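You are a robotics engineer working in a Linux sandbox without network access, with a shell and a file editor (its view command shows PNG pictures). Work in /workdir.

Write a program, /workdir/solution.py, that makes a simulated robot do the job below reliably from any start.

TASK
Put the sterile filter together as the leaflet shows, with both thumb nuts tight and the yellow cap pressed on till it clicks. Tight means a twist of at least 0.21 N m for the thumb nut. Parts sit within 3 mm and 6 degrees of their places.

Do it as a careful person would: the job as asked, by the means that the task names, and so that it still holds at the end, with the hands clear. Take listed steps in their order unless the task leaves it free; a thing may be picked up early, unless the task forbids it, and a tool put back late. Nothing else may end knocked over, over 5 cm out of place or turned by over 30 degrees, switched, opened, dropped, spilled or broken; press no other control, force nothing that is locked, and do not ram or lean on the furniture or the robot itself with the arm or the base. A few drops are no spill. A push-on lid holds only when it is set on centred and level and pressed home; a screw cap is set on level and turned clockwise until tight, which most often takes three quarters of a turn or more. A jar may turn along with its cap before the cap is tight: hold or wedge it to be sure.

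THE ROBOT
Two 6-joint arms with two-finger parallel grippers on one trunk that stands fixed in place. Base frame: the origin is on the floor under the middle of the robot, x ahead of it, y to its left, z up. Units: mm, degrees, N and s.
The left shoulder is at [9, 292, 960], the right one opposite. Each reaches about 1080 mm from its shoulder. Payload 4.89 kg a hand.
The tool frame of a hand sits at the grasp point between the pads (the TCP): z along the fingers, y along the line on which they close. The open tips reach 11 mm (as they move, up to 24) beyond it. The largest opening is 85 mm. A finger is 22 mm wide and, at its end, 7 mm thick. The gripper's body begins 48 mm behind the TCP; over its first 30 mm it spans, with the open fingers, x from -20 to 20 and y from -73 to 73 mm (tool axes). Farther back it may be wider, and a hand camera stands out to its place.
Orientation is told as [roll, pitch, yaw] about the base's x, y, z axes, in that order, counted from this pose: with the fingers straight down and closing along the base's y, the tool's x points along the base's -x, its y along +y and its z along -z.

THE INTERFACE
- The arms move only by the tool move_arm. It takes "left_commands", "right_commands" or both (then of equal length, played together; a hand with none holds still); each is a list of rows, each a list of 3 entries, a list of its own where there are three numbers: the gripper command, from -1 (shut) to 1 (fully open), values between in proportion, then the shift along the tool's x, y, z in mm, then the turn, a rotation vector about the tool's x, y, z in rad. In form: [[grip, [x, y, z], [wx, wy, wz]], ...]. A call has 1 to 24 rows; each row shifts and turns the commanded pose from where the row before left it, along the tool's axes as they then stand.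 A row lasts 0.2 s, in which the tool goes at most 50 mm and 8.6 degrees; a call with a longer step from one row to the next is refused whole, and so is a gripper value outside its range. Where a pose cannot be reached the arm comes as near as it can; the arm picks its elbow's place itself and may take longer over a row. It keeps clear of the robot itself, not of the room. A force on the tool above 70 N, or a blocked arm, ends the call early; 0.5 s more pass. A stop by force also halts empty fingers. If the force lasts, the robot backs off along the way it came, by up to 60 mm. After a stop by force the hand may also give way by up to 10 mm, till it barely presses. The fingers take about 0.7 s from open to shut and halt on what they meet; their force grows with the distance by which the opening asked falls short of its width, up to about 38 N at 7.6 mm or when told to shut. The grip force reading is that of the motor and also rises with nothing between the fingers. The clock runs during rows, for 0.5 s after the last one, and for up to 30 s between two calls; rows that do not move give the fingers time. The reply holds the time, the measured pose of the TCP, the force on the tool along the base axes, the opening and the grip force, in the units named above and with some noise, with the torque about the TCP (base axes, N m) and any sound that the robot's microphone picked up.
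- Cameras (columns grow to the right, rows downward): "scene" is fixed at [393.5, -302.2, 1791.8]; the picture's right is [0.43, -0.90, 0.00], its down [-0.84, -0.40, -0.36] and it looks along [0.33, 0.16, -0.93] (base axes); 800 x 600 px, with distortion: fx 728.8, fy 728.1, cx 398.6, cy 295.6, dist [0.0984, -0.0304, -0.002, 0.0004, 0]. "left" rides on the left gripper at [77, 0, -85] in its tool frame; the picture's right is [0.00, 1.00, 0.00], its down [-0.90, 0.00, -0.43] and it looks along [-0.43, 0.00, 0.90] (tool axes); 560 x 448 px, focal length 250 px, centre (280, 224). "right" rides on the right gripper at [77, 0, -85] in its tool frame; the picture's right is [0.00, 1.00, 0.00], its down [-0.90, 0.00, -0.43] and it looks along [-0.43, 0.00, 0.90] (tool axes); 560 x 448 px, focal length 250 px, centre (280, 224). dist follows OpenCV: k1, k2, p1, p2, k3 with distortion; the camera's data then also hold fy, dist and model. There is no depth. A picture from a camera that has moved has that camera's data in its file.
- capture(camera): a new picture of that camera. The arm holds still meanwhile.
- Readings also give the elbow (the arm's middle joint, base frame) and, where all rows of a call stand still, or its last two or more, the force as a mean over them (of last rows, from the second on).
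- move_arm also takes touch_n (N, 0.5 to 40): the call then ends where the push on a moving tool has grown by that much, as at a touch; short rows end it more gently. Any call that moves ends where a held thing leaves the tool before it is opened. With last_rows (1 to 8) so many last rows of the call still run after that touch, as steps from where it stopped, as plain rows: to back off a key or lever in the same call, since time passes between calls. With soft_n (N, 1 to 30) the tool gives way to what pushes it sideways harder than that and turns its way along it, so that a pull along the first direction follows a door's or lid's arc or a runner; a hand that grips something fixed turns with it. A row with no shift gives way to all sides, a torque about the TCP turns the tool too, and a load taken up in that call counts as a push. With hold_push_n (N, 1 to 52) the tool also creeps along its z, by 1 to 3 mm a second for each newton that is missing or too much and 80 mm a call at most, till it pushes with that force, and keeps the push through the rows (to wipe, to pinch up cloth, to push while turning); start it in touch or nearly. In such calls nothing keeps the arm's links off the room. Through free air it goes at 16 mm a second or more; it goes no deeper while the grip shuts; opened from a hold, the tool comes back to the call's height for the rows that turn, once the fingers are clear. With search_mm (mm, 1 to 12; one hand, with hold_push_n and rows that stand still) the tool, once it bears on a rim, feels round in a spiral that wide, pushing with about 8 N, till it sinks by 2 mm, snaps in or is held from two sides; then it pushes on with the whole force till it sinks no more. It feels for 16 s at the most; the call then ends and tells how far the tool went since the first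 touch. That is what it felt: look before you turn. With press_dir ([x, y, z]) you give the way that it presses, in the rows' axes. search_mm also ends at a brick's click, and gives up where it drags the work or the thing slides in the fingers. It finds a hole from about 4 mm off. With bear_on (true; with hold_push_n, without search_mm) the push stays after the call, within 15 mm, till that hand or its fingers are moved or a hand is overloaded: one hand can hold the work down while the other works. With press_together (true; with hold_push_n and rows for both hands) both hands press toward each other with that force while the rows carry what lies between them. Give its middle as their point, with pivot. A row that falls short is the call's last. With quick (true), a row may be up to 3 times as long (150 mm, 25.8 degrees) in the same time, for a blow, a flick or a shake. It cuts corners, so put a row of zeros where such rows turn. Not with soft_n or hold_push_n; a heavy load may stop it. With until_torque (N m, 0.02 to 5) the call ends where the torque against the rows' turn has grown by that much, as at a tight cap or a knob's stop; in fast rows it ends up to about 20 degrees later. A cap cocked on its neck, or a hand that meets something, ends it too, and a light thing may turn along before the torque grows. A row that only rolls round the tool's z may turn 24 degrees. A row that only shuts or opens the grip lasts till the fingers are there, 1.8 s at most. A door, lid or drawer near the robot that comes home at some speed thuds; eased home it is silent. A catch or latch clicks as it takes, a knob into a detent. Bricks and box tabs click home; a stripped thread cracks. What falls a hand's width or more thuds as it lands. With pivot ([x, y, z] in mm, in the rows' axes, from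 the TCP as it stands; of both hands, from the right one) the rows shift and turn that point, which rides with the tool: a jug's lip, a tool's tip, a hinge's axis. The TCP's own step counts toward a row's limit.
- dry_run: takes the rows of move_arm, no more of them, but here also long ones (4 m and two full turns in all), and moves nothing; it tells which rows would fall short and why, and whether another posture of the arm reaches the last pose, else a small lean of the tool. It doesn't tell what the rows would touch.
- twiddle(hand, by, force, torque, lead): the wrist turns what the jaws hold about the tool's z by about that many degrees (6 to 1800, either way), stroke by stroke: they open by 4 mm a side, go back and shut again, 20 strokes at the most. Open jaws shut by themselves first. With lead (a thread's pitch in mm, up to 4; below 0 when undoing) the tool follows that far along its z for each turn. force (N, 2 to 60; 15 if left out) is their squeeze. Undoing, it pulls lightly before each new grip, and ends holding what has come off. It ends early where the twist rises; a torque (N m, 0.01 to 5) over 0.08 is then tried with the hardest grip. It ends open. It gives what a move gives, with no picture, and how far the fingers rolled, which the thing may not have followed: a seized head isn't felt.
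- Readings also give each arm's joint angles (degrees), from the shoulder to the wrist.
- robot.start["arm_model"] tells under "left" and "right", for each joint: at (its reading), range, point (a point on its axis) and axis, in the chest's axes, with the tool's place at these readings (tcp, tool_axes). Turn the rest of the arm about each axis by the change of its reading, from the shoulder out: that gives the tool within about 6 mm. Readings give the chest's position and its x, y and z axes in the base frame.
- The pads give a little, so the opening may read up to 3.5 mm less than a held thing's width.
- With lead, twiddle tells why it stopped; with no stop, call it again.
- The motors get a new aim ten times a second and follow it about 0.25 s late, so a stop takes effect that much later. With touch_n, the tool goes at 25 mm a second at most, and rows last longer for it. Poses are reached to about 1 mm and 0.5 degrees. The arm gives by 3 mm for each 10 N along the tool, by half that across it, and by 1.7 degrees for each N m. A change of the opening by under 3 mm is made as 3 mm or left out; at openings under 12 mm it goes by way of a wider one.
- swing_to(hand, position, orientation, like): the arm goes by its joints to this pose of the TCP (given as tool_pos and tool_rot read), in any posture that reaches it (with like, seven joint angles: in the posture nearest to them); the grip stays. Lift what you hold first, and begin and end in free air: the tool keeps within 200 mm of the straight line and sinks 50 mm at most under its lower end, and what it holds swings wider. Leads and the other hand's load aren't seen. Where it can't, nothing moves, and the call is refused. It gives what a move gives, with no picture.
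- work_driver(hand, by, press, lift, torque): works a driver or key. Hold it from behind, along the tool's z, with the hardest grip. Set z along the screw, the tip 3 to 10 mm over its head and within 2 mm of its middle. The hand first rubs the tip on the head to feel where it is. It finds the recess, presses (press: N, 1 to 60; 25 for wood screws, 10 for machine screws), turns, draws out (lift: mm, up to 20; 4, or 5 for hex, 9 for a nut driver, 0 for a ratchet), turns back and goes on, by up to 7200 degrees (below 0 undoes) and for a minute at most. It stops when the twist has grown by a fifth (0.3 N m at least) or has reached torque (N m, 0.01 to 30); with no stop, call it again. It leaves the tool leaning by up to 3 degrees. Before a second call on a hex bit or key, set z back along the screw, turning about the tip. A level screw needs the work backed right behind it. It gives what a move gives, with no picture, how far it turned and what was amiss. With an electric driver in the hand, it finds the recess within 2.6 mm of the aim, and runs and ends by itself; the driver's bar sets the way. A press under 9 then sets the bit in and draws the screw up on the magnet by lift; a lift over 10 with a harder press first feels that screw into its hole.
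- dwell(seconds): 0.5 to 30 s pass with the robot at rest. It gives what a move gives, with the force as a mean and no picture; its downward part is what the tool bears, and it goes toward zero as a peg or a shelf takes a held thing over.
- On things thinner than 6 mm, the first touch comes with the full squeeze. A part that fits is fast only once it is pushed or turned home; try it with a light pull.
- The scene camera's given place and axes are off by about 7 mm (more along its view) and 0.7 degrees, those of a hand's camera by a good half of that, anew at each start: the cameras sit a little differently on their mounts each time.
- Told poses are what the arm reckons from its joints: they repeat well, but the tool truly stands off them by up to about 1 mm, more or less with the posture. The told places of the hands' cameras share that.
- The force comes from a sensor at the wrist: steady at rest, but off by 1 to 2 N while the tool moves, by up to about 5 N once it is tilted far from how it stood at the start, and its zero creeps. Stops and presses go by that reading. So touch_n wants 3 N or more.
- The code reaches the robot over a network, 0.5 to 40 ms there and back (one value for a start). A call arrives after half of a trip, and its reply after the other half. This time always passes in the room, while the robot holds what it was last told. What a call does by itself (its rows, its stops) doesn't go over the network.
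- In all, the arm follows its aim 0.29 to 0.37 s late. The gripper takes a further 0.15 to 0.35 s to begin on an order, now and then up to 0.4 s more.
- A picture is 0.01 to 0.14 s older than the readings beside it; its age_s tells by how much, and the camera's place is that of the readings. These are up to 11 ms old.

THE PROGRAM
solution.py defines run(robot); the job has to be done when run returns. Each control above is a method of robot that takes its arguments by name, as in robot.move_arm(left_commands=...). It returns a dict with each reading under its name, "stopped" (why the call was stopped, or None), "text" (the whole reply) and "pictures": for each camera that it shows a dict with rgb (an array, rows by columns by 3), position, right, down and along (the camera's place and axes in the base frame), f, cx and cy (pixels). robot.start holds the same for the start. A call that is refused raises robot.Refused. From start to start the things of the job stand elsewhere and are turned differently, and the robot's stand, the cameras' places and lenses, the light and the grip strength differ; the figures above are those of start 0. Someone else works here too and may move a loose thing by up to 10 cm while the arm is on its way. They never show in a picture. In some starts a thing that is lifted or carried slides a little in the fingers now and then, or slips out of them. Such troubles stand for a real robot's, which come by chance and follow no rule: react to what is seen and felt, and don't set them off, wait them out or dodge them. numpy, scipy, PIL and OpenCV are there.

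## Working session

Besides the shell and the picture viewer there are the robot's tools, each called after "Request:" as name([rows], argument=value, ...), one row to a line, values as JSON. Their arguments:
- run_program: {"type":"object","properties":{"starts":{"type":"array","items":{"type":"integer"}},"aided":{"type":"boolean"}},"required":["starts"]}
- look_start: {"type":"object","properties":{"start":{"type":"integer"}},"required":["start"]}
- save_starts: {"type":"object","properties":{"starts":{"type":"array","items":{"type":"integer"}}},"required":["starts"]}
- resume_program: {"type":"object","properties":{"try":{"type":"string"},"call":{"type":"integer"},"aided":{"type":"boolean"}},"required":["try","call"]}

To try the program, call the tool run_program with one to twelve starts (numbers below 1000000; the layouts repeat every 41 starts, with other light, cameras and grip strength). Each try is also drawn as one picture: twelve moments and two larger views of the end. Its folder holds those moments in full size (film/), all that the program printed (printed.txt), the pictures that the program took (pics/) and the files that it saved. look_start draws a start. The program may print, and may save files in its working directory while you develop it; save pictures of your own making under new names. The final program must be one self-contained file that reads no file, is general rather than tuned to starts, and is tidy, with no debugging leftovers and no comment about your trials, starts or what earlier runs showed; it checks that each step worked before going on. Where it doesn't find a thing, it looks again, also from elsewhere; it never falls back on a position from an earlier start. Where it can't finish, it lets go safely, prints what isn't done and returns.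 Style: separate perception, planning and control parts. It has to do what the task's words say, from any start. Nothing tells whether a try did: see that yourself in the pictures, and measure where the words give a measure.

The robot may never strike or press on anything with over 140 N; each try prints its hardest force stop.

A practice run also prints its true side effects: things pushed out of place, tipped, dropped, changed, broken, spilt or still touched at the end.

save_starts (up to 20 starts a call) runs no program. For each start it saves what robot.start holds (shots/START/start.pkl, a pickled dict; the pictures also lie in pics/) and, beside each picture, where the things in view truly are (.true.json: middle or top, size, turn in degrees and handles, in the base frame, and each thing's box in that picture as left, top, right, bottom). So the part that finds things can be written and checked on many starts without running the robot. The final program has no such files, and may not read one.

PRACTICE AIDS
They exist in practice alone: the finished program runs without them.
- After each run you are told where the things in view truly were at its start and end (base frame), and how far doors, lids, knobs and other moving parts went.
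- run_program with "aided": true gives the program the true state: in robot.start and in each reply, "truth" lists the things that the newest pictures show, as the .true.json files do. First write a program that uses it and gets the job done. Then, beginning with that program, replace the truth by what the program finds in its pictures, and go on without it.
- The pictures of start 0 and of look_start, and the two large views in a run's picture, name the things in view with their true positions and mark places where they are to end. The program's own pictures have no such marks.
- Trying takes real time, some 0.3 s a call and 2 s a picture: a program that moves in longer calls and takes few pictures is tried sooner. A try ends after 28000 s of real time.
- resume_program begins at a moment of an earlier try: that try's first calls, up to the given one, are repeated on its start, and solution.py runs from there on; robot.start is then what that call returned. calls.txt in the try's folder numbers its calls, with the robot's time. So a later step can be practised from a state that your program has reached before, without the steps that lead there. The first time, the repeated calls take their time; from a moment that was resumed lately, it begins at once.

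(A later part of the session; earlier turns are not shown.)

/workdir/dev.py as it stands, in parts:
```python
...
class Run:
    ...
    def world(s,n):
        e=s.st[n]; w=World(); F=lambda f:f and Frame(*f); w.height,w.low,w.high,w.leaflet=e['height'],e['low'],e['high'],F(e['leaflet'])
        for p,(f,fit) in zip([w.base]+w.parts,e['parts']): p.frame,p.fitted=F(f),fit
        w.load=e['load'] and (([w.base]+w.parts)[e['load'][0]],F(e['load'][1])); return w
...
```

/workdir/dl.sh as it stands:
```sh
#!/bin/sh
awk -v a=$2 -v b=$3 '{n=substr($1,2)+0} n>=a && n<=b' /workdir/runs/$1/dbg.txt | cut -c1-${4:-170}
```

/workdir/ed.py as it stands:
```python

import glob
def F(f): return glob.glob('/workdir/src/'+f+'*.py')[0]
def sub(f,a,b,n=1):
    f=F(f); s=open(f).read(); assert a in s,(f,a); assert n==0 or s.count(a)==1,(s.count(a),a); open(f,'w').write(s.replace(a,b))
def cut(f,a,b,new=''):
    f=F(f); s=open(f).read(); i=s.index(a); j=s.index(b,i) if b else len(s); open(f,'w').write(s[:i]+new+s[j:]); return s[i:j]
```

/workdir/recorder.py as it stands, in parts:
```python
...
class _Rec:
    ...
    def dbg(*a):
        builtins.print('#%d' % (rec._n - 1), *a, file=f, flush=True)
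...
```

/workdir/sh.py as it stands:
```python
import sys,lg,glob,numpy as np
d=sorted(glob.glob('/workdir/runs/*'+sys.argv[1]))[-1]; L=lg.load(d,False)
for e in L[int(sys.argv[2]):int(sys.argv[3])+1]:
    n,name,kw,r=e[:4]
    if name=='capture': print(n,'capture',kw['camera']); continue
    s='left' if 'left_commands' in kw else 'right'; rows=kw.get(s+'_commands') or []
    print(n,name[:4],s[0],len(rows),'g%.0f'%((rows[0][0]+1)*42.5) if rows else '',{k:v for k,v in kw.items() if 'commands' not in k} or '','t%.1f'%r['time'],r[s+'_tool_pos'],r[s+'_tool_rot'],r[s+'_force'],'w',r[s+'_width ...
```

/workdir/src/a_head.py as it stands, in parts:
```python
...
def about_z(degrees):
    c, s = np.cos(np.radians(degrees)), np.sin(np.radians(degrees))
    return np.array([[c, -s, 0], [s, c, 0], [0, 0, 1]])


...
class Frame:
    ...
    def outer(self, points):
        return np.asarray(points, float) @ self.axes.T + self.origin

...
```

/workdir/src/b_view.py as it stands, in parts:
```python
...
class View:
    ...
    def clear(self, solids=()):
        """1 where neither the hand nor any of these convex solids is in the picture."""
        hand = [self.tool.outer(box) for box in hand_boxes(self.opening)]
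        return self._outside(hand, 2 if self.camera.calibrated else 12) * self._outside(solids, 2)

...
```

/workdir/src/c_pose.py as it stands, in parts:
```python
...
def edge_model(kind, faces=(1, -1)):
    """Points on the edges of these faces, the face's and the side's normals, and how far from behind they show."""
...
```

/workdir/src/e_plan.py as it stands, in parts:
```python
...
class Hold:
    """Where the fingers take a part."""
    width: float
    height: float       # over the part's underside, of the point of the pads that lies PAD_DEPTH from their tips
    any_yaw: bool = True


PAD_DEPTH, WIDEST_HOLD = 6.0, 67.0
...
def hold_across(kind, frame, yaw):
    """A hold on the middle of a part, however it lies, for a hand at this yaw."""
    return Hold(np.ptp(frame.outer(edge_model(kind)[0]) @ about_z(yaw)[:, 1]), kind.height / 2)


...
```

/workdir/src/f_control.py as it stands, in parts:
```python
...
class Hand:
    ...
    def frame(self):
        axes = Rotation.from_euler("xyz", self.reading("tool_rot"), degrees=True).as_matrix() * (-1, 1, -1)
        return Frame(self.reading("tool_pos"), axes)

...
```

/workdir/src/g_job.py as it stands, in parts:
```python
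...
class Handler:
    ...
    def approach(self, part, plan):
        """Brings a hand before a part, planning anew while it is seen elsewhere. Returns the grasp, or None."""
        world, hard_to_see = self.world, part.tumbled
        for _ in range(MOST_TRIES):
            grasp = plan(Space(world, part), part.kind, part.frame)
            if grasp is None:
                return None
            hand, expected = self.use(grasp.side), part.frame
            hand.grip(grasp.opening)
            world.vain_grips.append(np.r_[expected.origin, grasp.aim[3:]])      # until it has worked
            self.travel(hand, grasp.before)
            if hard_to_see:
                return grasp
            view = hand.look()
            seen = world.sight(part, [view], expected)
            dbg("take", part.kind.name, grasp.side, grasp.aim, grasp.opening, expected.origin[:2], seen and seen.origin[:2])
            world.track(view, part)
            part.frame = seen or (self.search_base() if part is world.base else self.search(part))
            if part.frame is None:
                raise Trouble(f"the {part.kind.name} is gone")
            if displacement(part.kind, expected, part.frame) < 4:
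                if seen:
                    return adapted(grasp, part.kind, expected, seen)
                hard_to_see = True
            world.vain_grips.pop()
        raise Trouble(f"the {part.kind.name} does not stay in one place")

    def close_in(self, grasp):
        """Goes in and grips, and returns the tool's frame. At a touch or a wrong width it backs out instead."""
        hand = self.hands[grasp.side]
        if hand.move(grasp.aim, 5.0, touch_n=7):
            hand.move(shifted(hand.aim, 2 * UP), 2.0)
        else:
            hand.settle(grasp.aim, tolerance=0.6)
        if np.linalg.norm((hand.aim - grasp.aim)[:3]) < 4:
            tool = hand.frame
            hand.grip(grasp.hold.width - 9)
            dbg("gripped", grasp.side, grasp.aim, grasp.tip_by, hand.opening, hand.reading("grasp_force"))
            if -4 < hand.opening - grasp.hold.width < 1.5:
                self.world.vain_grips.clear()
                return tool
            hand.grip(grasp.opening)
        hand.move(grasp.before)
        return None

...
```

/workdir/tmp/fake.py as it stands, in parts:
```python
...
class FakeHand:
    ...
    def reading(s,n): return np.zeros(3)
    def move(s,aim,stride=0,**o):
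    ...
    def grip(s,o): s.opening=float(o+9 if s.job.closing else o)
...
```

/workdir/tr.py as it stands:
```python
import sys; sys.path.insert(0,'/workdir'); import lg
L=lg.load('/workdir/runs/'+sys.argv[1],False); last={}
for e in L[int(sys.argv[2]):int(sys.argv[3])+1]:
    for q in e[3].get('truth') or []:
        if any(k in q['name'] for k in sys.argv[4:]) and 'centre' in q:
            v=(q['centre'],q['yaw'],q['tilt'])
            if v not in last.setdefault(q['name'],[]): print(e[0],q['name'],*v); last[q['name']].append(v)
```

```bash
cd /workdir && grep -E "gripped|noted" runs/029_start170/dbg.txt | cut -c1-140; python3 tr.py 029_start170 0 150 plate; python3 sh.py 029_start170 31 37 | cut -c1-150;  python3 sh.py 029_start170 142 149 | cut -c1-150; for d in 030_start183 031_start175 032_start177; do echo $d; grep -E "gripped|noted|take" runs/$d/dbg.txt | cut -c1-140; done
```

```text
#30 noted head plate [  25.25  140.73 -116.57] 16.9 -0.7 False True
#34 gripped right [ 654.01 -240.41  770.08   34.43  -45.  ] 89.66530589829131 43.5 2.8
#36 Trying again: the head plate could not be gripped
#67 noted head plate [  26.91  141.21 -116.68] 16.8 -0.5 False True
#72 gripped right [ 653.6  -239.04  769.79 -146.61   45.  ] -89.95339330797319 43.5 3.4
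#74 Trying again: the head plate could not be gripped
#104 noted head plate [  29.35  141.22 -116.95] 16.8 -0.9 False True
#108 gripped right [ 661.46 -231.55  774.12   32.89    0.  ] -0.28486620936575946 42.9 1.4
#110 Trying again: the head plate could not be gripped
#140 noted head plate [  32.03  143.73 -116.58] 16.8 -0.6 False True
#178 noted head plate [  32.93  141.58 -117.01] 16.8 -0.8 False True
#185 gripped right [ 669.23 -222.31  770.75 -146.81  -39.  ] 89.97555477693996 43.5 3.7
#187 Trying again: the head plate could not be gripped
#218 noted head plate [  34.76  141.65 -116.66] 16.8 -0.6 False True
#224 gripped right [ 652.06 -231.56  769.9  -147.96   45.  ] -89.78161459703657 43.5 2.0
#226 Trying again: the head plate could not be gripped
#256 noted head plate [  35.99  141.67 -116.72] 16.8 -0.6 False True
#260 gripped right [ 660.63 -224.79  774.06   30.65    0.  ] -0.06495318221212187 42.4 0.8
#262 Trying again: the head plate could not be gripped
#292 noted head plate [  39.06  145.14 -117.04] 16.7 -0.8 False True
#299 gripped right [ 666.05 -216.68  770.68 -149.53  -39.  ] 89.94719685538283 43.2 1.7
#301 Trying again: the head plate could not be gripped
#332 noted head plate [  39.15  144.09 -116.91] 16.7 -0.6 False True
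#336 gripped right [ 649.39 -226.88  769.67   30.12  -45.  ] 89.95484486259468 43.5 3.0
#338 Trying again: the head plate could not be gripped
#368 noted head plate [  39.44  144.95 -116.56] 16.9 -0.5 False True
#373 gripped right [ 649.16 -225.94  769.9  -150.83   45.  ] -89.84563609147614 46.4 1.8
#375 Trying again: the head plate could not be gripped
#405 noted head plate [  39.57  143.23 -116.97] 16.8 -0.8 False True
#410 gripped right [ 659.48 -221.13  774.03 -155.19    0.  ] 0.07349040247240168 42.9 1.0
#412 Trying again: the head plate could not be gripped
#442 noted head plate [  43.62  144.3  -116.61] 16.8 -0.5 False True
#446 gripped right [ 648.7  -221.62  769.85   24.95  -45.  ] 89.85345689026411 42.9 1.7
#448 Trying again: the head plate could not be gripped
0 head plate [666.0, -240.0, 753.0] -146.0 143
34 head plate [666.0, -238.0, 757.0] -145.0 135
35 head plate [666.0, -238.0, 753.0] -147.0 143
72 head plate [666.0, -237.0, 757.0] -146.0 135
73 head plate [665.0, -237.0, 753.0] -147.0 143
108 head plate [663.0, -234.0, 754.0] -147.0 143
109 head plate [663.0, -234.0, 753.0] -147.0 143
147 head plate [664.0, -233.0, 758.0] -147.0 133
148 head plate [665.0, -232.0, 753.0] -147.0 143
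31 move r 1 g69  t876.9 [723.6, -227.5, 878.4] [-0.1, -0.2, 140.1] [0.0, 0.2, -0.3] w 69.1 0.0  
32 move r 18 g69  t881.2 [654.1, -240.6, 828.5] [-0.4, -45.0, 34.6] [0.2, 0.8, -1.6] w 69.1 0.1  
33 move r 12 g69 {'touch_n': 7} t884.2 [654.2, -240.7, 770.5] [-0.4, -45.0, 34.7] [0.3, 0.6, -1.1] w 69.1 0.1  
34 move r 1 g42  t885.7 [653.9, -240.3, 772.2] [-0.1, -45.1, 34.5] [0.0, 1.9, 3.0] w 43.5 2.8  
35 move r 1 g69  t887.3 [653.9, -240.3, 772.4] [0.1, -45.1, 34.4] [0.8, 1.2, -1.4] w 69.1 0.1  
36 move r 5 g69  t889.0 [653.9, -240.2, 827.9] [0.1, -45.1, 34.4] [0.7, 1.6, -2.4] w 69.1 0.0  
37 move r 10 g69  t891.7 [818.0, -245.3, 953.6] [0.1, -11.9, 45.0] [0.3, 1.0, 0.0] w 69.1 0.1  
142 move r 18 g69  t1138.0 [651.2, -233.7, 828.2] [-0.2, -45.0, 33.2] [1.0, 2.0, -1.7] w 68.9 0.1  
143 move r 12 g69 {'touch_n': 7} t1141.0 [651.5, -233.7, 770.1] [-0.2, -45.0, 33.2] [0.2, 1.9, -1.5] w 68.9 0.0  
144 move r 4 g69  t1142.4 [651.6, -233.7, 770.0] [-0.2, -45.0, 33.2] [0.2, 1.7, -1.1] w 68.9 0.0  
145 move r 4 g69  t1143.9 [650.5, -234.5, 770.1] [-0.2, -45.0, 32.7] [0.3, 1.6, -1.6] w 68.9 0.0  
146 move r 4 g69  t1145.3 [650.7, -234.0, 769.1] [0.1, -45.2, 32.8] [0.3, 1.9, -1.1] w 68.9 0.1  
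147 move r 1 g42  t1147.5 [650.7, -233.9, 771.1] [0.6, -45.2, 32.6] [0.1, 1.8, 0.3] w 42.9 1.8 row 1 (right hand): the held thing left the tool; the c
148 move r 9 g42  t1150.0 [750.3, -260.8, 940.3] [-0.3, -11.9, 44.9] [0.0, 0.4, 0.0] w 42.1 0.1  
149 move r 5 g42  t1151.6 [818.2, -244.9, 940.2] [0.0, -11.9, 45.2] [-0.2, 0.0, -0.1] w 42.1 0.1  
030_start183
#31 noted thumb nut [  17.53  -54.92 -139.15] 9.9 0.1 False True
#37 Trying again: the thumb nut could not be gripped
#70 noted thumb nut [  17.74  -54.93 -139.26] 9.9 -0.1 False True
#76 Trying again: the thumb nut could not be gripped
#108 noted thumb nut [  17.5   -55.09 -139.26] 9.8 0.2 False True
#112 take base right [ 755.69 -181.98  778.59    5.    -45.  ] 70.0 [ 764.17 -181.24] [ 763.88 -181.22]
#115 gripped right [ 755.4  -181.97  778.59    5.    -45.  ] 0.0 62.0 27.0
#152 noted thumb nut [  18.32  -87.02 -148.8 ] 0.2 -0.0 False True
#158 gripped right [ 823.71 -225.66  767.32   80.    -39.  ] 90 29.2 31.3
#181 noted thumb nut [ -90.28   39.69 -134.29] 15.0 -0.1 False True
#185 gripped right [ 720.6  -346.57  767.93  124.74  -42.  ] 90.66580962485736 30.0 31.6
#206 noted thumb nut [ -96.4    32.98 -132.08] 0.7 0.3 False False
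#210 noted head plate [ 1.05 -0.75 -0.93] 0.6 121.5 True False
#214 take thumb nut right [ 724.96 -346.92  767.49    0.      0.  ] 48 [ 724.96 -346.92] [ 725.02 -347.06]
#218 gripped right [ 725.02 -347.06  767.49    0.      0.  ] 0.0 29.2 31.4
#233 noted thumb nut [ 0.37 -0.05  8.2 ] 0.5 140.7 True False
#254 noted thumb nut [ 0.54  0.03 -0.81] 0.5 131.7 True False
031_start175
#33 noted seal [-42.93  33.36 -81.87] 19.2 12.1 False True
#40 Trying again: the seal could not be gripped
#73 noted seal [-41.67  34.89 -81.97] 19.0 12.1 False True
#80 gripped right [ 737.79 -225.1   789.37 -155.68    6.  ] 0 52.0 26.4
#98 noted seal [-134.84   27.99 -108.48] 0.1 0.4 False False
#103 noted barrel [ 0.71 -0.45 -0.45] 0.8 55.8 True False
#108 take seal right [ 753.43 -320.32  764.23  -50.      0.  ] 72 [ 753.43 -320.32] [ 753.8  -320.16]
#110 gripped right [ 753.8  -320.16  764.23  -50.      0.  ] 0.0 52.0 26.5
#129 noted seal [ 0.32  0.41 -1.03] 1.1 106.9 True False
032_start177
#60 noted head plate [ 59.99 -79.47 -88.38] 32.5 2.0 False True
#65 gripped right [ 874.6  -150.32  800.78    6.16    3.  ] 2.8906449001508463 0.0 29.4
#67 Trying again: the head plate could not be gripped
#99 noted head plate [  83.64   44.61 -109.08] 14.5 -1.0 False True
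#103 gripped right [ 737.44 -111.49  794.45   87.76   21.  ] -11.49220477451931 9.6 41.0
#120 noted head plate [ 136.     87.03 -123.37] 0.5 -0.9 False False
#124 noted seal [-0.02  0.52  0.18] 0.5 108.7 True False
#128 take head plate right [697.54 -66.16 760.22  31.25   0.  ] 74 [697.54 -66.16] [697.86 -66.19]
#130 gripped right [697.86 -66.19 760.22  31.16   0.  ] 0.0 56.0 35.1
#147 noted head plate [ 0.67  0.3  -0.91] 0.2 121.8 True False
```

```bash
cd /workdir && export OMP_NUM_THREADS=1 OPENBLAS_NUM_THREADS=1; python3 - <<'E'
from ed import *
sub('e_plan','''    any_yaw: bool = True
''','''    any_yaw: bool = True
    give: float = 0.0   # by how much narrower the part may become as it turns between the closing fingers
''')
sub('e_plan','''    return Hold(np.ptp(frame.outer(edge_model(kind)[0]) @ about_z(yaw)[:, 1]), kind.height / 2)
''','''    width = np.ptp(frame.outer(edge_model(kind)[0]) @ about_z(yaw)[:, 1])
    return Hold(width, kind.height / 2, give=max(width - kind.height, 0))
''')
cut('g_job','''            tool = hand.frame
            hand.grip(grasp.hold.width - 9)''','''            hand.grip(grasp.opening)
        hand.move(grasp.before)''','''            tool, least = hand.frame, grasp.hold.width - grasp.hold.give
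            with suppress(Dropped):
                hand.grip(least - 9)
                dbg("gripped", grasp.side, grasp.aim, grasp.tip_by, hand.opening, hand.reading("grasp_force"))
                if least - 4 < hand.opening < grasp.hold.width + 1.5:
                    self.world.vain_grips.clear()
                    return tool
''')
E
./final.sh; ./dl.sh 032_start177 0 62 150; python3 tr.py 032_start177 0 62 plate; python3 mkresume.py 027_start168:975 027_start170:455 027_start175:330 027_start177:347 027_start180:740 028_start177:477 028_start183:413 028_start184:774 028_start185:443 028_start186:634 028_start186:330 028_start187:390
```

```text
1981 solution.py
once: ['isinstance', 'dict', '__matmul__', 'staticmethod']
#4 filter [ 773.86 -207.84] 89.22 0.48 0.65 [0.41 0.14 0.16]
#10 filter [ 777.37 -207.09] 86.77 0.38 0.53 [0.21 0.15 0.17]
#13 filter [ 777.37 -207.05] 86.61 0.40 0.65 [0.21 0.13 0.15]
#25 blob head plate [852.   -80.   745.25] 0.72
#25 blob head plate [ 776.   -140.    883.25] 0.70
#25 blob head plate [ 804.   -124.    817.25] 0.66
#36 pose head plate 5 [ 877.46 -111.47  760.12] [ 0.65 -0.02 -0.76] 0.42 0.99 True
#36 pose head plate 5 [ 877.49 -112.14  758.99] [ 0.64  0.04 -0.76] 0.46 0.99 True
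#48 pose head plate 5 [ 841.6  -134.43  815.68] [ 0.99 -0.03  0.12] 0.31 0.63 False
#48 pose head plate 5 [ 844.11 -141.8   801.11] [0.99 0.02 0.17] 0.36 0.60 False
#60 pose head plate 5 [ 855.32 -152.21  783.58] [0.99 0.11 0.05] 0.37 0.83 True
#60 pose head plate 5 [ 855.28 -152.4   783.62] [0.99 0.11 0.05] 0.37 0.82 True
#60 noted head plate [ 59.99 -79.47 -88.38] 32.5 2.0 False True
0 head plate [778.0, -191.0, 892.0] 87.0 12
27 head plate [737.0, -120.0, 768.0] 77.0 11
```

Request:
resume_program(try="027_start170", call=455, aided=true)

```text
start 170: the program ran to its end; ended at 1340 s after 240 calls; force stops 0; side effects: none; picture: runs/033_start170/film.png
truly, at the start (base frame, mm): filter base middle [808.0, -259.0, 813.0], turned -88.0 degrees; porous support disc middle [688.0, -193.0, 747.0], turned 138.0 degrees; membrane ring middle [670.0, 67.0, 747.0], turned 81.0 degrees; filter barrel middle [909.0, 92.0, 767.0], turned 118.0 degrees; stepped seal middle [706.0, -34.0, 747.0], turned 23.0 degrees; head plate middle [667.0, -515.0, 754.0], turned 164.0 degrees; thumb nut middle [719.0, -398.0, 748.0], turned -169.0 degrees; thumb nut middle [778.0, -410.0, 748.0], turned 48.0 degrees; inlet cap middle [833.0, -474.0, 749.0], turned 116.0 degrees; track shoe middle [496.0, 301.0, 768.0], turned -95.0 degrees
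truly, at the end (base frame, mm): filter base middle [808.0, -259.0, 813.0], turned -88.0 degrees; membrane ring middle [807.0, -258.0, 795.0], turned -63.0 degrees; filter barrel middle [806.0, -258.0, 824.0], turned -77.0 degrees; stepped seal middle [806.0, -259.0, 855.0], turned 33.0 degrees; head plate middle [806.0, -259.0, 877.0], turned -88.0 degrees; thumb nut middle [719.0, -398.0, 748.0], turned -169.0 degrees; thumb nut middle [778.0, -410.0, 748.0], turned 48.0 degrees; inlet cap middle [833.0, -474.0, 749.0], turned 116.0 degrees; track shoe middle [496.0, 301.0, 768.0], turned -95.0 degrees; track shoe middle [495.0, 379.0, 768.0], turned -86.0 degrees; star nut middle [410.0, 365.0, 748.0], turned 90.0 degrees; retaining cap middle [390.0, 295.0, 747.0], turned 90.0 degrees; star nut middle [338.0, 365.0, 748.0], turned 90.0 degrees; pump drive middle [465.0, 510.0, 811.0], turned -90.0 degrees; rotor guard middle [338.0, 505.0, 745.0], turned -93.0 degrees; pump leaflet middle [719.0, 510.0, 873.0], turned -90.0 degrees
#35 Trying again: stopped in row 4 (right hand): the held thing left the tool; the commanded pose is now the measured one
#129 Trying again: stopped in row 5 (right hand): the held thing left the tool; the commanded pose is now the measured one
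#174 Trying again: stopped in row 4 (right hand): the held thing left the tool; the commanded pose is now the measured one
#239 RECOVERED head plate
```

Request:
resume_program(try="028_start187", call=390, aided=true)

```text
start 187: the program ran to its end; ended at 920 s after 111 calls; force stops 0; side effects: fh cap on the floor; picture: runs/034_start187/film.png
truly, at the start (base frame, mm): filter base middle [750.0, -293.0, 813.0], turned -83.0 degrees; porous support disc middle [635.0, -109.0, 747.0], turned -137.0 degrees; membrane ring middle [849.0, 48.0, 747.0], turned 40.0 degrees; filter barrel middle [674.0, -6.0, 767.0], turned -144.0 degrees; stepped seal middle [763.0, -454.0, 747.0], turned 0.0 degrees; head plate middle [626.0, -247.0, 754.0], turned -103.0 degrees; thumb nut middle [704.0, -110.0, 748.0], turned -91.0 degrees; thumb nut middle [904.0, -569.0, 748.0], turned -120.0 degrees; inlet cap middle [701.0, -520.0, 749.0], turned -103.0 degrees; track shoe middle [446.0, 251.0, 768.0], turned -95.0 degrees; filter leaflet middle [947.0, -267.0, 873.0], turned -90.0 degrees
truly, at the end (base frame, mm): filter base middle [750.0, -293.0, 813.0], turned -83.0 degrees; porous support disc middle [749.0, -293.0, 787.0], turned -168.0 degrees; membrane ring middle [749.0, -294.0, 795.0], turned -20.0 degrees; filter barrel middle [748.0, -293.0, 824.0], turned 161.0 degrees; stepped seal middle [748.0, -294.0, 855.0], turned 0.0 degrees; head plate middle [748.0, -294.0, 877.0], turned 97.0 degrees; thumb nut middle [704.0, -110.0, 748.0], turned -91.0 degrees; thumb nut middle [904.0, -569.0, 748.0], turned -120.0 degrees; track shoe middle [446.0, 251.0, 768.0], turned -95.0 degrees; pump leaflet middle [669.0, 460.0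, 873.0], turned -90.0 degrees
#110 RECOVERED head plate
```

```bash
cd /workdir; ls; ls bak; wc -l src/*; cat final.sh build.sh
```

```text
__pycache__
bak
build.sh
cal0.py
cal1.py
common.py
dev.py
dims.py
dl.sh
drops.py
e1.py
e2.py
e3.py
e4.py
e5.py
e6.py
ed.py
final.sh
inhand.py
lg.py
mkresume.py
mont.py
ortho.py
pics
pp.sh
recorder.py
runs
sab1.py
sab2.py
sh.py
shots
solution.py
src
start0
summ.py
tl.py
tmp
tr.py
final_0940.py
src_0700
src_0900
src_0930
src_1030
src_1100
src_1200
   142 src/a_head.py
   153 src/b_view.py
   233 src/c_find.py
   134 src/c_pose.py
   192 src/d_world.py
   525 src/e_plan.py
   127 src/f_control.py
   492 src/g_job.py
  1998 total
#!/bin/sh
cd /workdir; cat src/*.py | grep -v '^ *dbg(' > solution.py; python3 -m py_compile solution.py && wc -l solution.py; grep -n dbg solution.py; awk 'length>120{print FILENAME": "FNR": "$0}' solution.py
python3 - <<'P'
import ast,re,builtins
s=open('solution.py').read(); t=ast.parse(s)
names={n.id for n in ast.walk(t) if isinstance(n,ast.Name)}|{n.name for n in ast.walk(t) if isinstance(n,(ast.FunctionDef,ast.ClassDef))}|{n.attr for n in ast.walk(t) if isinstance(n,ast.Attribute) and isinstance(n.ctx,ast.Store)}|{a.asname or a.name for n in ast.walk(t) if isinstance(n,(ast.Import,ast.ImportFrom)) for a in n.names}
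print('once:',[n for n in names if len(re.findall(r'\b%s\b'%n,s))<2])
g={}; exec(s,g)
for f in ast.walk(t):
    if isinstance(f,ast.FunctionDef):
        st={n.id for n in ast.walk(f) if isinstance(n,ast.Name) and isinstance(n.ctx,ast.Store)}|{a.arg for a in ast.walk(f) if isinstance(a,ast.arg)}|{n.name for n in ast.walk(f) if isinstance(n,(ast.FunctionDef,ast.ExceptHandler)) and n is not f}
        ld={n.id for n in ast.walk(f) if isinstance(n,ast.Name) and isinstance(n.ctx,ast.Load)}
        if st-ld-{'_','self'}: print('unused',f.name,st-ld-{'_','self'})
        u=ld-st-set(g)-set(dir(builtins))
        if u and f.col_offset<=4 and f.name!='residuals': print('undefined',f.name,u)
P
#!/bin/sh
cd /workdir; cat src/*.py recorder.py > solution.py; python3 -m py_compile solution.py && wc -l solution.py
```

```bash
cd /workdir; cp -r src bak/src_1500; cat src/a_head.py src/c_pose.py src/d_world.py
```

```text
"""Puts the sterile filter together.

Perception turns hand-camera pictures into poses, planning finds grasps and
collision-free ways, control moves the arms, and the job strings the steps together.
Units are mm, degrees, N and N m; heights of the filter count from the table top.
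"""
import heapq
import itertools
from contextlib import suppress
from dataclasses import dataclass, field, replace
from functools import partial

import cv2
import numpy as np
from scipy import ndimage
from scipy.optimize import least_squares
from scipy.spatial import ConvexHull
from scipy.spatial.transform import Rotation


# ======================================================================================
# Dimensions
# ======================================================================================

@dataclass(frozen=True)
class Kind:
    """The shape and look of a part, and where it is seated."""
    name: str
    width: float        # across the fingers; the diameter of a round part
    length: float
    height: float       # of the main body
    colour: str
    seat: float         # height of its underside in the finished filter

    @property
    def is_round(self):
        return self.length == self.width


BASE = Kind("base", 100, 160, 14, "metal", 0)
DISC = Kind("support disc", 46, 46, 14, "beige", 40)
RING = Kind("membrane ring", 56, 56, 14, "blue", 48)
BARREL = Kind("barrel", 56, 56, 55, "metal", 57)
SEAL = Kind("seal", 54, 54, 14, "red", 109)
PLATE = Kind("head plate", 56, 148, 10, "metal", 123)
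NUT = Kind("thumb nut", 30, 30, 16, "black", 133)
CAP = Kind("cap", 20, 20, 18, "yellow", 139)
ORDER = (DISC, RING, BARREL, SEAL, PLATE, NUT, NUT, CAP)
REVERSIBLE = (DISC, RING)
# How far a part goes over or into its mate before it rests, and how far it is then screwed or pressed on.
LEAD_IN = {DISC: 3, RING: 6, BARREL: 5, SEAL: 3, PLATE: 24, NUT: 7, CAP: 10}
SEAT_TRAVEL = {NUT: 7, CAP: 2}

CUP_RADIUS, CUP_HEIGHT = 31.0, 43.0
DRAIN_RADIUS, DRAIN_HEIGHT = 3.5, 40.0
STUD_OFFSET, STUD_HEIGHT, COLLAR_RADIUS = 60.0, 147.0, 8.0
PLATE_CHAMFER, NIPPLE_HEIGHT = 12.0, 28.0
THREAD_PITCH, THREAD_START = 1.25, 140.0
LEAFLET_WIDTH, LEAFLET_DEPTH, LEAFLET_HEIGHT, LEAFLET_LEAN = 420.0, 193.0, 265.0, 135.0
BENCH_HEIGHT = 740.0    # the standard height; the true one is measured with the camera

CAMERA_PLACE = np.array([77.0, 0.0, -83.6])
CAMERA_AXES = np.array([[0, -0.90259, -0.4305], [1, 0, 0], [0, -0.4305, 0.90259]])
UP = np.array([0.0, 0.0, 1.0])


class Trouble(Exception):
    """A step did not work, but may if it is tried again."""


class Hopeless(Exception):
    """The job cannot be finished."""


def about_z(degrees):
    c, s = np.cos(np.radians(degrees)), np.sin(np.radians(degrees))
    return np.array([[c, -s, 0], [s, c, 0], [0, 0, 1]])


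def wrapped(degrees, period=360):
    return (degrees + period / 2) % period - period / 2


def fingertip_reach(opening):
    """How far the fingertips stand out beyond the TCP at this opening."""
    return np.sqrt(57.15 ** 2 - (opening / 2 - 5) ** 2) - 32.85


def box_corners(xs, ys, zs):
    return np.array(list(itertools.product(xs, ys, zs)), float)


def circle(radius, height, count=48):
    angles = np.arange(count) * 2 * np.pi / count
    return np.c_[radius * np.cos(angles), radius * np.sin(angles), np.full(count, height)]


def bounding_planes(corners):
    """The planes that touch a convex solid on its faces and along its sharp edges."""
    hull = ConvexHull(corners)
    faces = hull.equations[:, :3]
    edges = (faces[:, None] + faces[hull.neighbors]).reshape(-1, 3)
    lengths = np.linalg.norm(edges, axis=1, keepdims=True)
    normals = np.unique(np.r_[faces, (edges / lengths)[lengths[:, 0] < 1.9]].round(4) + 0.0, axis=0)
    return np.c_[normals, -(corners @ normals.T).max(axis=0)]


def height_over(planes, points):
    """How far points lie outside a convex solid, given by its bounding planes."""
    return (points @ planes[:, :3].T + planes[:, 3]).max(axis=-1)


@dataclass
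class Frame:
    """A rigid pose. A part's frame sits under its middle, with x along its length."""
    origin: np.ndarray
    axes: np.ndarray = field(default_factory=lambda: np.eye(3))

    @staticmethod
    def upright(x, y, z, yaw=0.0):
        return Frame(np.array([x, y, z], float), about_z(yaw))

    @property
    def yaw(self):
        return np.degrees(np.arctan2(self.axes[1, 0], self.axes[0, 0]))

    def outer(self, points):
        return np.asarray(points, float) @ self.axes.T + self.origin

    def inner(self, points):
        return (np.asarray(points, float) - self.origin) @ self.axes

    def inverse(self):
        return Frame(-self.origin @ self.axes, self.axes.T)

    def __matmul__(self, other):
        return Frame(self.outer(other.origin), self.axes @ other.axes)

    def nudged(self, step):
        """Shifted by step[:3] and turned by step[3:], both in its own axes."""
        turn = Rotation.from_rotvec(np.radians(step[3:])).as_matrix()
        return self @ Frame(np.asarray(step[:3], float), turn)


# The edges that run round a part, as (radius, height, which way the face looks). The first two
# bound its body. Holes have a negative radius, and an outline that is not round has none.
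CIRCLES = {DISC: [(22.7, 13.7, 1), (22.7, 0.3, -1)],
           RING: [(27.7, 13.7, 1), (27.7, 0.3, -1), (-23.5, 11.5, 1), (-23.5, 2.5, -1)],
           BARREL: [(27.8, 54.5, 1), (27.8, 5, -1), (23, 0, -1), (-19.7, 54, 1), (-19, 0, -1)],
           SEAL: [(26.6, 13, 1), (26.6, 3, -1), (18.5, 0, -1), (-9.5, 13.5, 1), (-9.5, 0, -1)],
           PLATE: [(None, 10, 1), (None, 0, -1), (10.2, 17, 1), (4.8, 27.3, 1)],
           NUT: [(14.9, 15.2, 1), (14.9, 6.2, -1), (7.5, 0, -1), (-3.6, 14.5, 1), (-4.2, 0.5, -1)],
           CAP: [(9.6, 16.3, 1), (9.6, 0.5, -1), (7.5, 18, 1), (-5.3, 0.8, -1)]}


def edge_model(kind, faces=(1, -1)):
    """Points on the edges of these faces, the face's and the side's normals, and how far from behind they show."""
    rows = []
    for index, (radius, height, face) in enumerate(CIRCLES[kind]):
        points, ways = (circle(abs(radius), 0, 28), circle(np.sign(radius), 0, 28)) if radius else perimeter(kind)
        overhang = 0 if not kind.is_round else 2 if index < 2 else 0.5 * (radius > 0)
        rows += [(point + height * UP, face * UP, way, overhang) for point, way in zip(points, ways) if face in faces]
    return tuple(map(np.array, zip(*rows)))


def in_front(solids, eye, point):
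    """Those of the convex solids that may hide a thing at this point from the eye."""
    both = np.c_[np.r_[eye, 1], np.r_[point, 1]]
    heights = [bounding_planes(solid) @ both for solid in solids]
    return [solid for solid, over in zip(solids, heights) if over.min(axis=1).max() < 0 < over[:, 1].max()]


def agreement(view, layers, model, middles, axes, slack):
    """For each pose of an edge model: how many points show, lie along edges, and have the right colour."""
    points, face, side, overhang = model
    probes = np.concatenate([points, points + 0.2 * np.cross(face, side), points - 1.2 * (face + side)])
    at, beside, inside = np.split(view.project(probes @ axes.transpose(0, 2, 1) + middles[:, None]), 3, axis=1)
    blur = slack * min(view.scale(middles[0]), 3) / 2
    layers = cv2.GaussianBlur(layers, (0, 0), blur)
    cosine, sine, _, clear = cv2.split(look_up(layers, at))
    sight = (view.eye().origin - middles)[:, None] @ axes - points
    on_face, on_side = ((sight * normal).sum(axis=2) / np.linalg.norm(sight, axis=2) for normal in (face, side))
    shows = ramp(np.maximum(on_face, np.minimum(on_side, on_face + overhang)), 0, 0.2) * ramp(clear, 0.6, 1)
    angle = 2 * np.arctan2(*(beside - at).transpose(2, 0, 1))
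    edge = (cosine * np.cos(angle) - sine * np.sin(angle)) * np.hypot(1, blur)
    colour = ramp(look_up(layers, inside)[..., 2], 0, 0.5)
    return np.sum([shows, shows * edge, shows * colour], axis=2)


def fit_pose(views, kind, starts, solids, spread, faces=(1, -1), free=range(6)):
    """A part's frame, from a random search round these frames, and whether the pictures bear it out."""
    middle, brood = kind.height / 2 * UP, 40
    points, *normals = edge_model(kind, faces)
    middles, axes = np.array([start.outer(middle) for start in starts]), np.array([start.axes for start in starts])
    layers = [np.dstack([view.edges(kind is DISC), view.likeness(kind.colour),
                         view.clear(in_front(solids, view.eye().origin, middles[0]))]) for view in views]
    colour_weight = 0.1 if kind.colour == "metal" else 0.7
    faintest_edge = 0.12 if kind is PLATE else 0.25
    random = np.random.default_rng(0)
    for step in np.geomspace(spread, 0.15, 24):
        moves = random.normal(0, step, (len(middles), brood, 6)) * np.linspace(0, 1, brood)[:, None] ** 0.5
        moves *= np.isin(range(6), free)
        turns = Rotation.from_rotvec(moves[..., 3:].reshape(-1, 3) * 2 / (kind.width, kind.length, kind.length))
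        middles = np.repeat(middles, brood, axis=0) + moves[..., :3].reshape(-1, 3)
        axes = np.repeat(axes, brood, axis=0) @ turns.as_matrix()
        shown, on_edge, in_colour = sum(agreement(view, layer, (points - middle, *normals), middles, axes, step)
                                        for view, layer in zip(views, layers))
        scores = (on_edge - faintest_edge * shown - colour_weight * (shown - in_colour)).reshape(-1, brood)
        kept = np.argsort(-scores.max(axis=1))[:max(8, int(0.9 * len(scores)))]
        best = brood * kept + scores.argmax(axis=1)[kept]
        middles, axes = middles[best], axes[best]
    edge_share, colour_share = np.array([on_edge, in_colour])[:, best[0]] / max(shown[best[0]], 15 * len(views))
    if kind.colour == "metal":
        borne_out = edge_share > faintest_edge + (0.24 if len(views) > 2 else 0.12)
    else:
        borne_out = edge_share > 0.23 and colour_share > 0.6
    dbg("pose", kind.name, len(views), middles[0], axes[0][:, 2], "%.2f %.2f" % (edge_share, colour_share), borne_out)
    return Frame(middles[0] - axes[0] @ middle, axes[0]), borne_out


def measure_held(view, kind, held):
    """The frame, in the tool's, of an upright hand's load that may have slid down; and whether it is borne out."""
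    slides = np.linspace(0, min(kind.height, 21), 8)
    starts = [view.tool @ Frame(held.origin + slide * UP, held.axes) for slide in slides]
    frame, borne_out = fit_pose([view], kind, starts, [], 1.5, free=(2,) if kind.is_round else range(6))
    if kind.colour != "metal":
        frame = fit_outline([view], kind, frame, free=(2,), reach=8).frame
    dbg("held", kind.name, (view.tool.inverse() @ frame).origin - held.origin, borne_out)
    return view.tool.inverse() @ frame, borne_out


def turned_over(kind, frame):
    """The frame of a part whose body fills the same room the other way up."""
    (_, top, _), (_, bottom, _) = CIRCLES[kind][:2]
    return frame @ Frame((top + bottom) * UP, np.diag([1.0, -1, -1]))


def every_way_up(kind, middle):
    """Frames of a part with its middle at this point, in all the attitudes in which it may rest."""
    if kind.is_round:
        turns = [(0, 0), (0, 180), *itertools.product(range(0, 360, 45), (45, 90, 135))]
    else:
        turns = [*itertools.product(range(0, 180, 10), (0, 180)), *itertools.product(range(0, 360, 30), (90,))]
    return [Frame(middle - axes[:, 2] * kind.height / 2, axes)
            for axes in Rotation.from_euler("ZY", turns, degrees=True).as_matrix()]


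def find_pose(views, kind, middle, solids):
    """The frame of a part that lies any way up with its middle near this point, or None."""
    frame, _ = fit_pose(views, kind, every_way_up(kind, middle), solids, kind.length / 8)
    rivals = [frame, turned_over(kind, frame)] * 4 + every_way_up(kind, frame.outer(kind.height / 2 * UP))
    frame, borne_out = fit_pose(views, kind, rivals, solids, 2.0)
    if kind in REVERSIBLE and frame.axes[2, 2] < 0:
        frame = turned_over(kind, frame)
    return frame if borne_out else None


def colour_blobs(views, kind, places, backdrop, hidden):
    """Those of the places at which several views show a patch of a part's colour and size, best first."""
    votes, counts = np.zeros((2, len(places)))
    for view in views:
        clear = view.clear(hidden)
        likeness = view.likeness(kind.colour) * clear * (1 - view.clear(backdrop))
        size = kind.width * view.focal / (view.eye().origin[2] - places[:, 2].min())
        if kind is RING:
            likeness = cv2.morphologyEx(likeness, cv2.MORPH_CLOSE, np.ones((int(size) | 1,) * 2))
        patch = cv2.GaussianBlur(likeness, (0, 0), size / 5) - cv2.GaussianBlur(likeness, (0, 0), size)
        pixels = view.project(places)
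        votes += np.maximum(sample(patch, pixels), 0)
        counts += sample(clear, pixels)
    scores, blobs = votes / (counts + 1), []
    while len(blobs) < 3 and scores.max() > 0.2:
        blobs.append(places[scores.argmax()])
        dbg("blob", kind.name, blobs[-1], "%.2f" % scores.max())
        scores[np.linalg.norm(places - blobs[-1], axis=1) < kind.width + 15] = 0
    return blobs


LEAST_SCORE = {BASE: 0.6, PLATE: 0.72, RING: 0.45}


@dataclass(eq=False)
class Part:
    kind: Kind
    frame: Frame = None     # None while it is in a hand or its place is unknown
    offset: float = 0.0     # of its seat along the base
    fitted: bool = False
    tumbled: bool = False   # it may lie any way up, or on other things

    def features(self):
        """The convex solids that stand out above the main body, in the part's frame."""
        if self.kind is PLATE:
            return [post(11, 10, NIPPLE_HEIGHT)]
        if self.kind is BASE:
            nozzle = box_corners((-5, 5), (-54, 54), (22, 34))
            studs = [post(COLLAR_RADIUS, 14, STUD_HEIGHT, x) for x in (-STUD_OFFSET, STUD_OFFSET)]
            return studs + [nozzle, post(CUP_RADIUS, 14, CUP_HEIGHT)]
        return []

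    def shape(self):
        return [prism(polygon(self.kind), 0, self.kind.height)] + self.features()


class World:
    """What is known of the table and the things on it."""

    def __init__(self):
        self.height = BENCH_HEIGHT
        self.low = self.high = self.leaflet = None
        self.vain_grips = []    # rows of (a part's x, y, z, the hand's yaw and pitch), since a grip last worked
        self.base = Part(BASE)
        self.parts = [Part(kind) for kind in ORDER]
        self.plate = self.parts[ORDER.index(PLATE)]
        for nut, side in zip((part for part in self.parts if part.kind is NUT), (-1, 1)):
            nut.offset = side * STUD_OFFSET

    def placed(self):
        return [part for part in [self.base] + self.parts if part.frame is not None]

    def loose(self):
        return [part for part in self.parts if part.frame is not None and not part.fitted]

    def solids(self, *without):
        """The things on the table as convex solids."""
        solids = [part.frame.outer(solid) for part in self.placed() if part not in without for solid in part.shape()]
        return solids + ([] if self.leaflet is None else [leaflet_corners(self.leaflet)])

    def round_the_cup(self):
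        return [self.base.frame.outer(solid) for solid in self.base.features()[:-1]]

    def to_open_edges(self, points):
        """How far points lie from the two edges of the table that no wall guards."""
        return np.stack([points[..., 0] - self.low[0], self.high[1] - points[..., 1]], axis=-1)

    def seat(self, part):
        return self.base.frame @ Frame.upright(part.offset, 0, part.kind.seat)

    def map_table(self, views):
        self.low, self.high, self.leaflet = find_table(views, self.height)

    def measure(self, part, views, frame, reach=6.0):
        """The fit of a part that stands on the table near this frame."""
        hidden = self.solids(part) + [frame.outer(solid) for solid in part.features()]
        return fit_outline(views, part.kind, frame, hidden, reach=reach)

    def sight(self, part, views, near=None, within=140.0):
        """The frame of a part that stands on the table in any of these views, or None."""
        low, high = self.low - 2, self.high + 2
        if near is not None:
            low, high = np.maximum(low, near.origin[:2] - within), np.minimum(high, near.origin[:2] + within)
        leaflet = self.solids(*self.placed())
        others = [other for other in self.placed() if other is not part and not other.fitted]
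        best = (0.0, None)
        for view in views if (low < high).all() else []:
            for score, frame in spot(view, part.kind, low, high, self.height, leaflet)[:4]:
                taken = any(depth_outside(other.kind, other.frame.inner(frame.origin)) < 5 for other in others)
                if taken or score < LEAST_SCORE.get(part.kind, 0.6):
                    continue
                fit = self.measure(part, [view], frame)
                merit = score + fit.support * fit.visible + 0.3 * min(view.scale(frame.origin), 1.0)
                if near is not None:
                    merit -= np.linalg.norm(frame.origin[:2] - near.origin[:2]) / 300
                if fit.support > 0.55 and fit.visible > 0.4 and merit > best[0]:
                    best = (merit, fit.frame)
        return best[1]

    def seek(self, part, views):
        """Points at which a tumbled part may lie, on the table or on the filter, likeliest first."""
        grid = plan_grid(self.low, self.high, 4).reshape(-1, 2)
        on_table = np.c_[grid, np.full(len(grid), self.height)]
        on_base = on_table[depth_outside(BASE, self.base.frame.inner(on_table)) < 10]
        middle = part.kind.height / 2 * UP
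        places = np.concatenate([(on_table if z < 25 else on_base) + middle + z * UP for z in range(1, 160, 6)])
        unlike = [other for other in self.placed() if other is part or other.kind.colour != part.kind.colour]
        backdrop = [box_corners(*np.c_[self.low + 8, self.high - 8], [self.height]),
                    self.base.frame.outer(prism(polygon(BASE), 0, STUD_HEIGHT))]
        blobs = colour_blobs(views, part.kind, places, backdrop, self.solids(*unlike))
        standing = self.sight(part, views)
        return ([standing.outer(middle)] if standing else []) + blobs + [self.seat(part).outer(middle)]

    def has_room_for(self, part, frame):
        """Whether a part could be at this frame: over the table, and not inside another thing but at its seat."""
        middle = part.kind.height / 2 * UP
        free = all(height_over(bounding_planes(solid), frame.outer(middle)) > -2 for solid in self.solids(part))
        at_seat = np.linalg.norm(frame.outer(middle) - self.seat(part).outer(middle)) < 25
        return lowest_point(part.kind, frame) > self.height - 6 and (free or at_seat)

    def note_pose(self, part, frame):
        """Takes in where a part was seen: on its seat, upright on the table, or neither."""
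        kind, seat = part.kind, self.seat(part)
        top = seat.inner(frame.outer(kind.height * UP)) - kind.height * UP
        cocked = np.hypot(*frame.axes[2, :2] * (kind.length, kind.width)) / 2
        level = frame.axes[2, 2] > np.cos(np.radians(14)) and cocked < 5
        turned = 0 if kind.is_round else wrapped(frame.yaw - seat.yaw, 180)
        travel = SEAT_TRAVEL.get(kind, 0)
        over_table = lowest_point(kind, frame) - self.height
        part.fitted = level and np.hypot(*top[:2]) < 2.8 and -4.5 < top[2] < travel + 4.5 and abs(turned) < 4
        part.tumbled = not part.fitted and not (level and over_table < 3)
        dbg("noted", kind.name, top, "%.1f %.1f" % (cocked, over_table), part.fitted, part.tumbled)
        if part.fitted:
            part.frame = seat @ Frame(np.clip(top[2], 0, travel) * UP)
        elif part.tumbled:
            part.frame = Frame(frame.origin - over_table * (over_table < 3) * UP, frame.axes)
        else:
            part.frame = Frame.upright(*frame.outer(kind.height * UP)[:2], self.height, frame.yaw)

    def calibrate_on_base(self, views):
        """Calibrates the views' camera and measures the table's height. False if the views disagree."""
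        base, sightings = self.base, []
        drain = base.frame.outer([0, 0, DRAIN_HEIGHT])
        for view in views:
            frame = base.frame if view.camera.calibrated else self.sight(base, [view], base.frame)
            pixel = frame and find_drain(view, frame, [frame.outer(stud) for stud in base.features()[:2]])
            if pixel is not None:
                sightings.append((view, drain, pixel))
        if len(sightings) < 6:
            return False
        shift, misses = calibrate(views[0].camera, sightings, points_known=False)
        dbg("calib", len(views), misses, drain + shift, views[0].camera.error)
        if (misses < 0.6).sum() < max(6, len(misses) - 2):
            return False
        self.height += shift[2]
        base.frame = self.measure(base, views, Frame(base.frame.origin + shift, base.frame.axes)).frame
        return True

    def calibrate_on_parts(self, views):
        """Calibrates the views' camera on things that the other camera has measured."""
        sightings = []
        for view, part in itertools.product(views, self.placed()):
            seen, top = self.sight(part, [view], part.frame, within=28), part.kind.height * UP
            if seen is not None:
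                sightings.append((view, part.frame.origin + top, view.project(seen.origin + top)))
        calibrate(views[0].camera, sightings, points_known=True)

    def track(self, view, *without):
        """Follows the loose parts that this view shows well; those that are gone become unknown."""
        for part in self.loose():
            if part not in without and view.scale(part.frame.origin) > 0.7:
                fit = self.measure(part, [view], part.frame)
                if fit.visible > 0.85 and fit.support < 0.25:
                    part.frame = self.sight(part, [view], part.frame)

    def measure_filter(self, views, hidden=()):
        base = self.base
        hidden = [*hidden, *self.solids(base), *map(base.frame.outer, base.features())]
        return fit_outline(views, BASE, base.frame, hidden, stiffness=0.5)

    def filter_has_moved(self, view, load_corners):
        fit = self.measure_filter([view], [load_corners])
        dbg("moved?", "%.1f %.2f %.2f" % (displacement(BASE, self.base.frame, fit.frame), fit.support, fit.visible))
        return fit.visible > 0.2 and (fit.support < 0.6 or displacement(BASE, self.base.frame, fit.frame) > 3)

    def follow_filter(self, views):
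        """Corrects the filter's place. False if it is not about where it was."""
        fit = self.measure_filter(views)
        dbg("filter", fit.frame.origin[:2], "%.2f %.2f %.2f" % (fit.frame.yaw, fit.support, fit.visible), fit.doubt)
        may_be_covered = self.plate.frame is None and displacement(BASE, self.base.frame, fit.frame) < 3
        there = fit.support > (0.3 if may_be_covered else 0.7) and fit.doubt.max() < 0.7
        if there:
            self.move_filter(fit.frame)
        return there

    def move_filter(self, frame):
        before = self.base.frame
        self.base.frame = Frame.upright(*frame.origin, before.yaw + wrapped(frame.yaw - before.yaw, 180))
        for part in self.parts:
            if part.fitted:
                part.frame = self.base.frame @ before.inverse() @ part.frame
```

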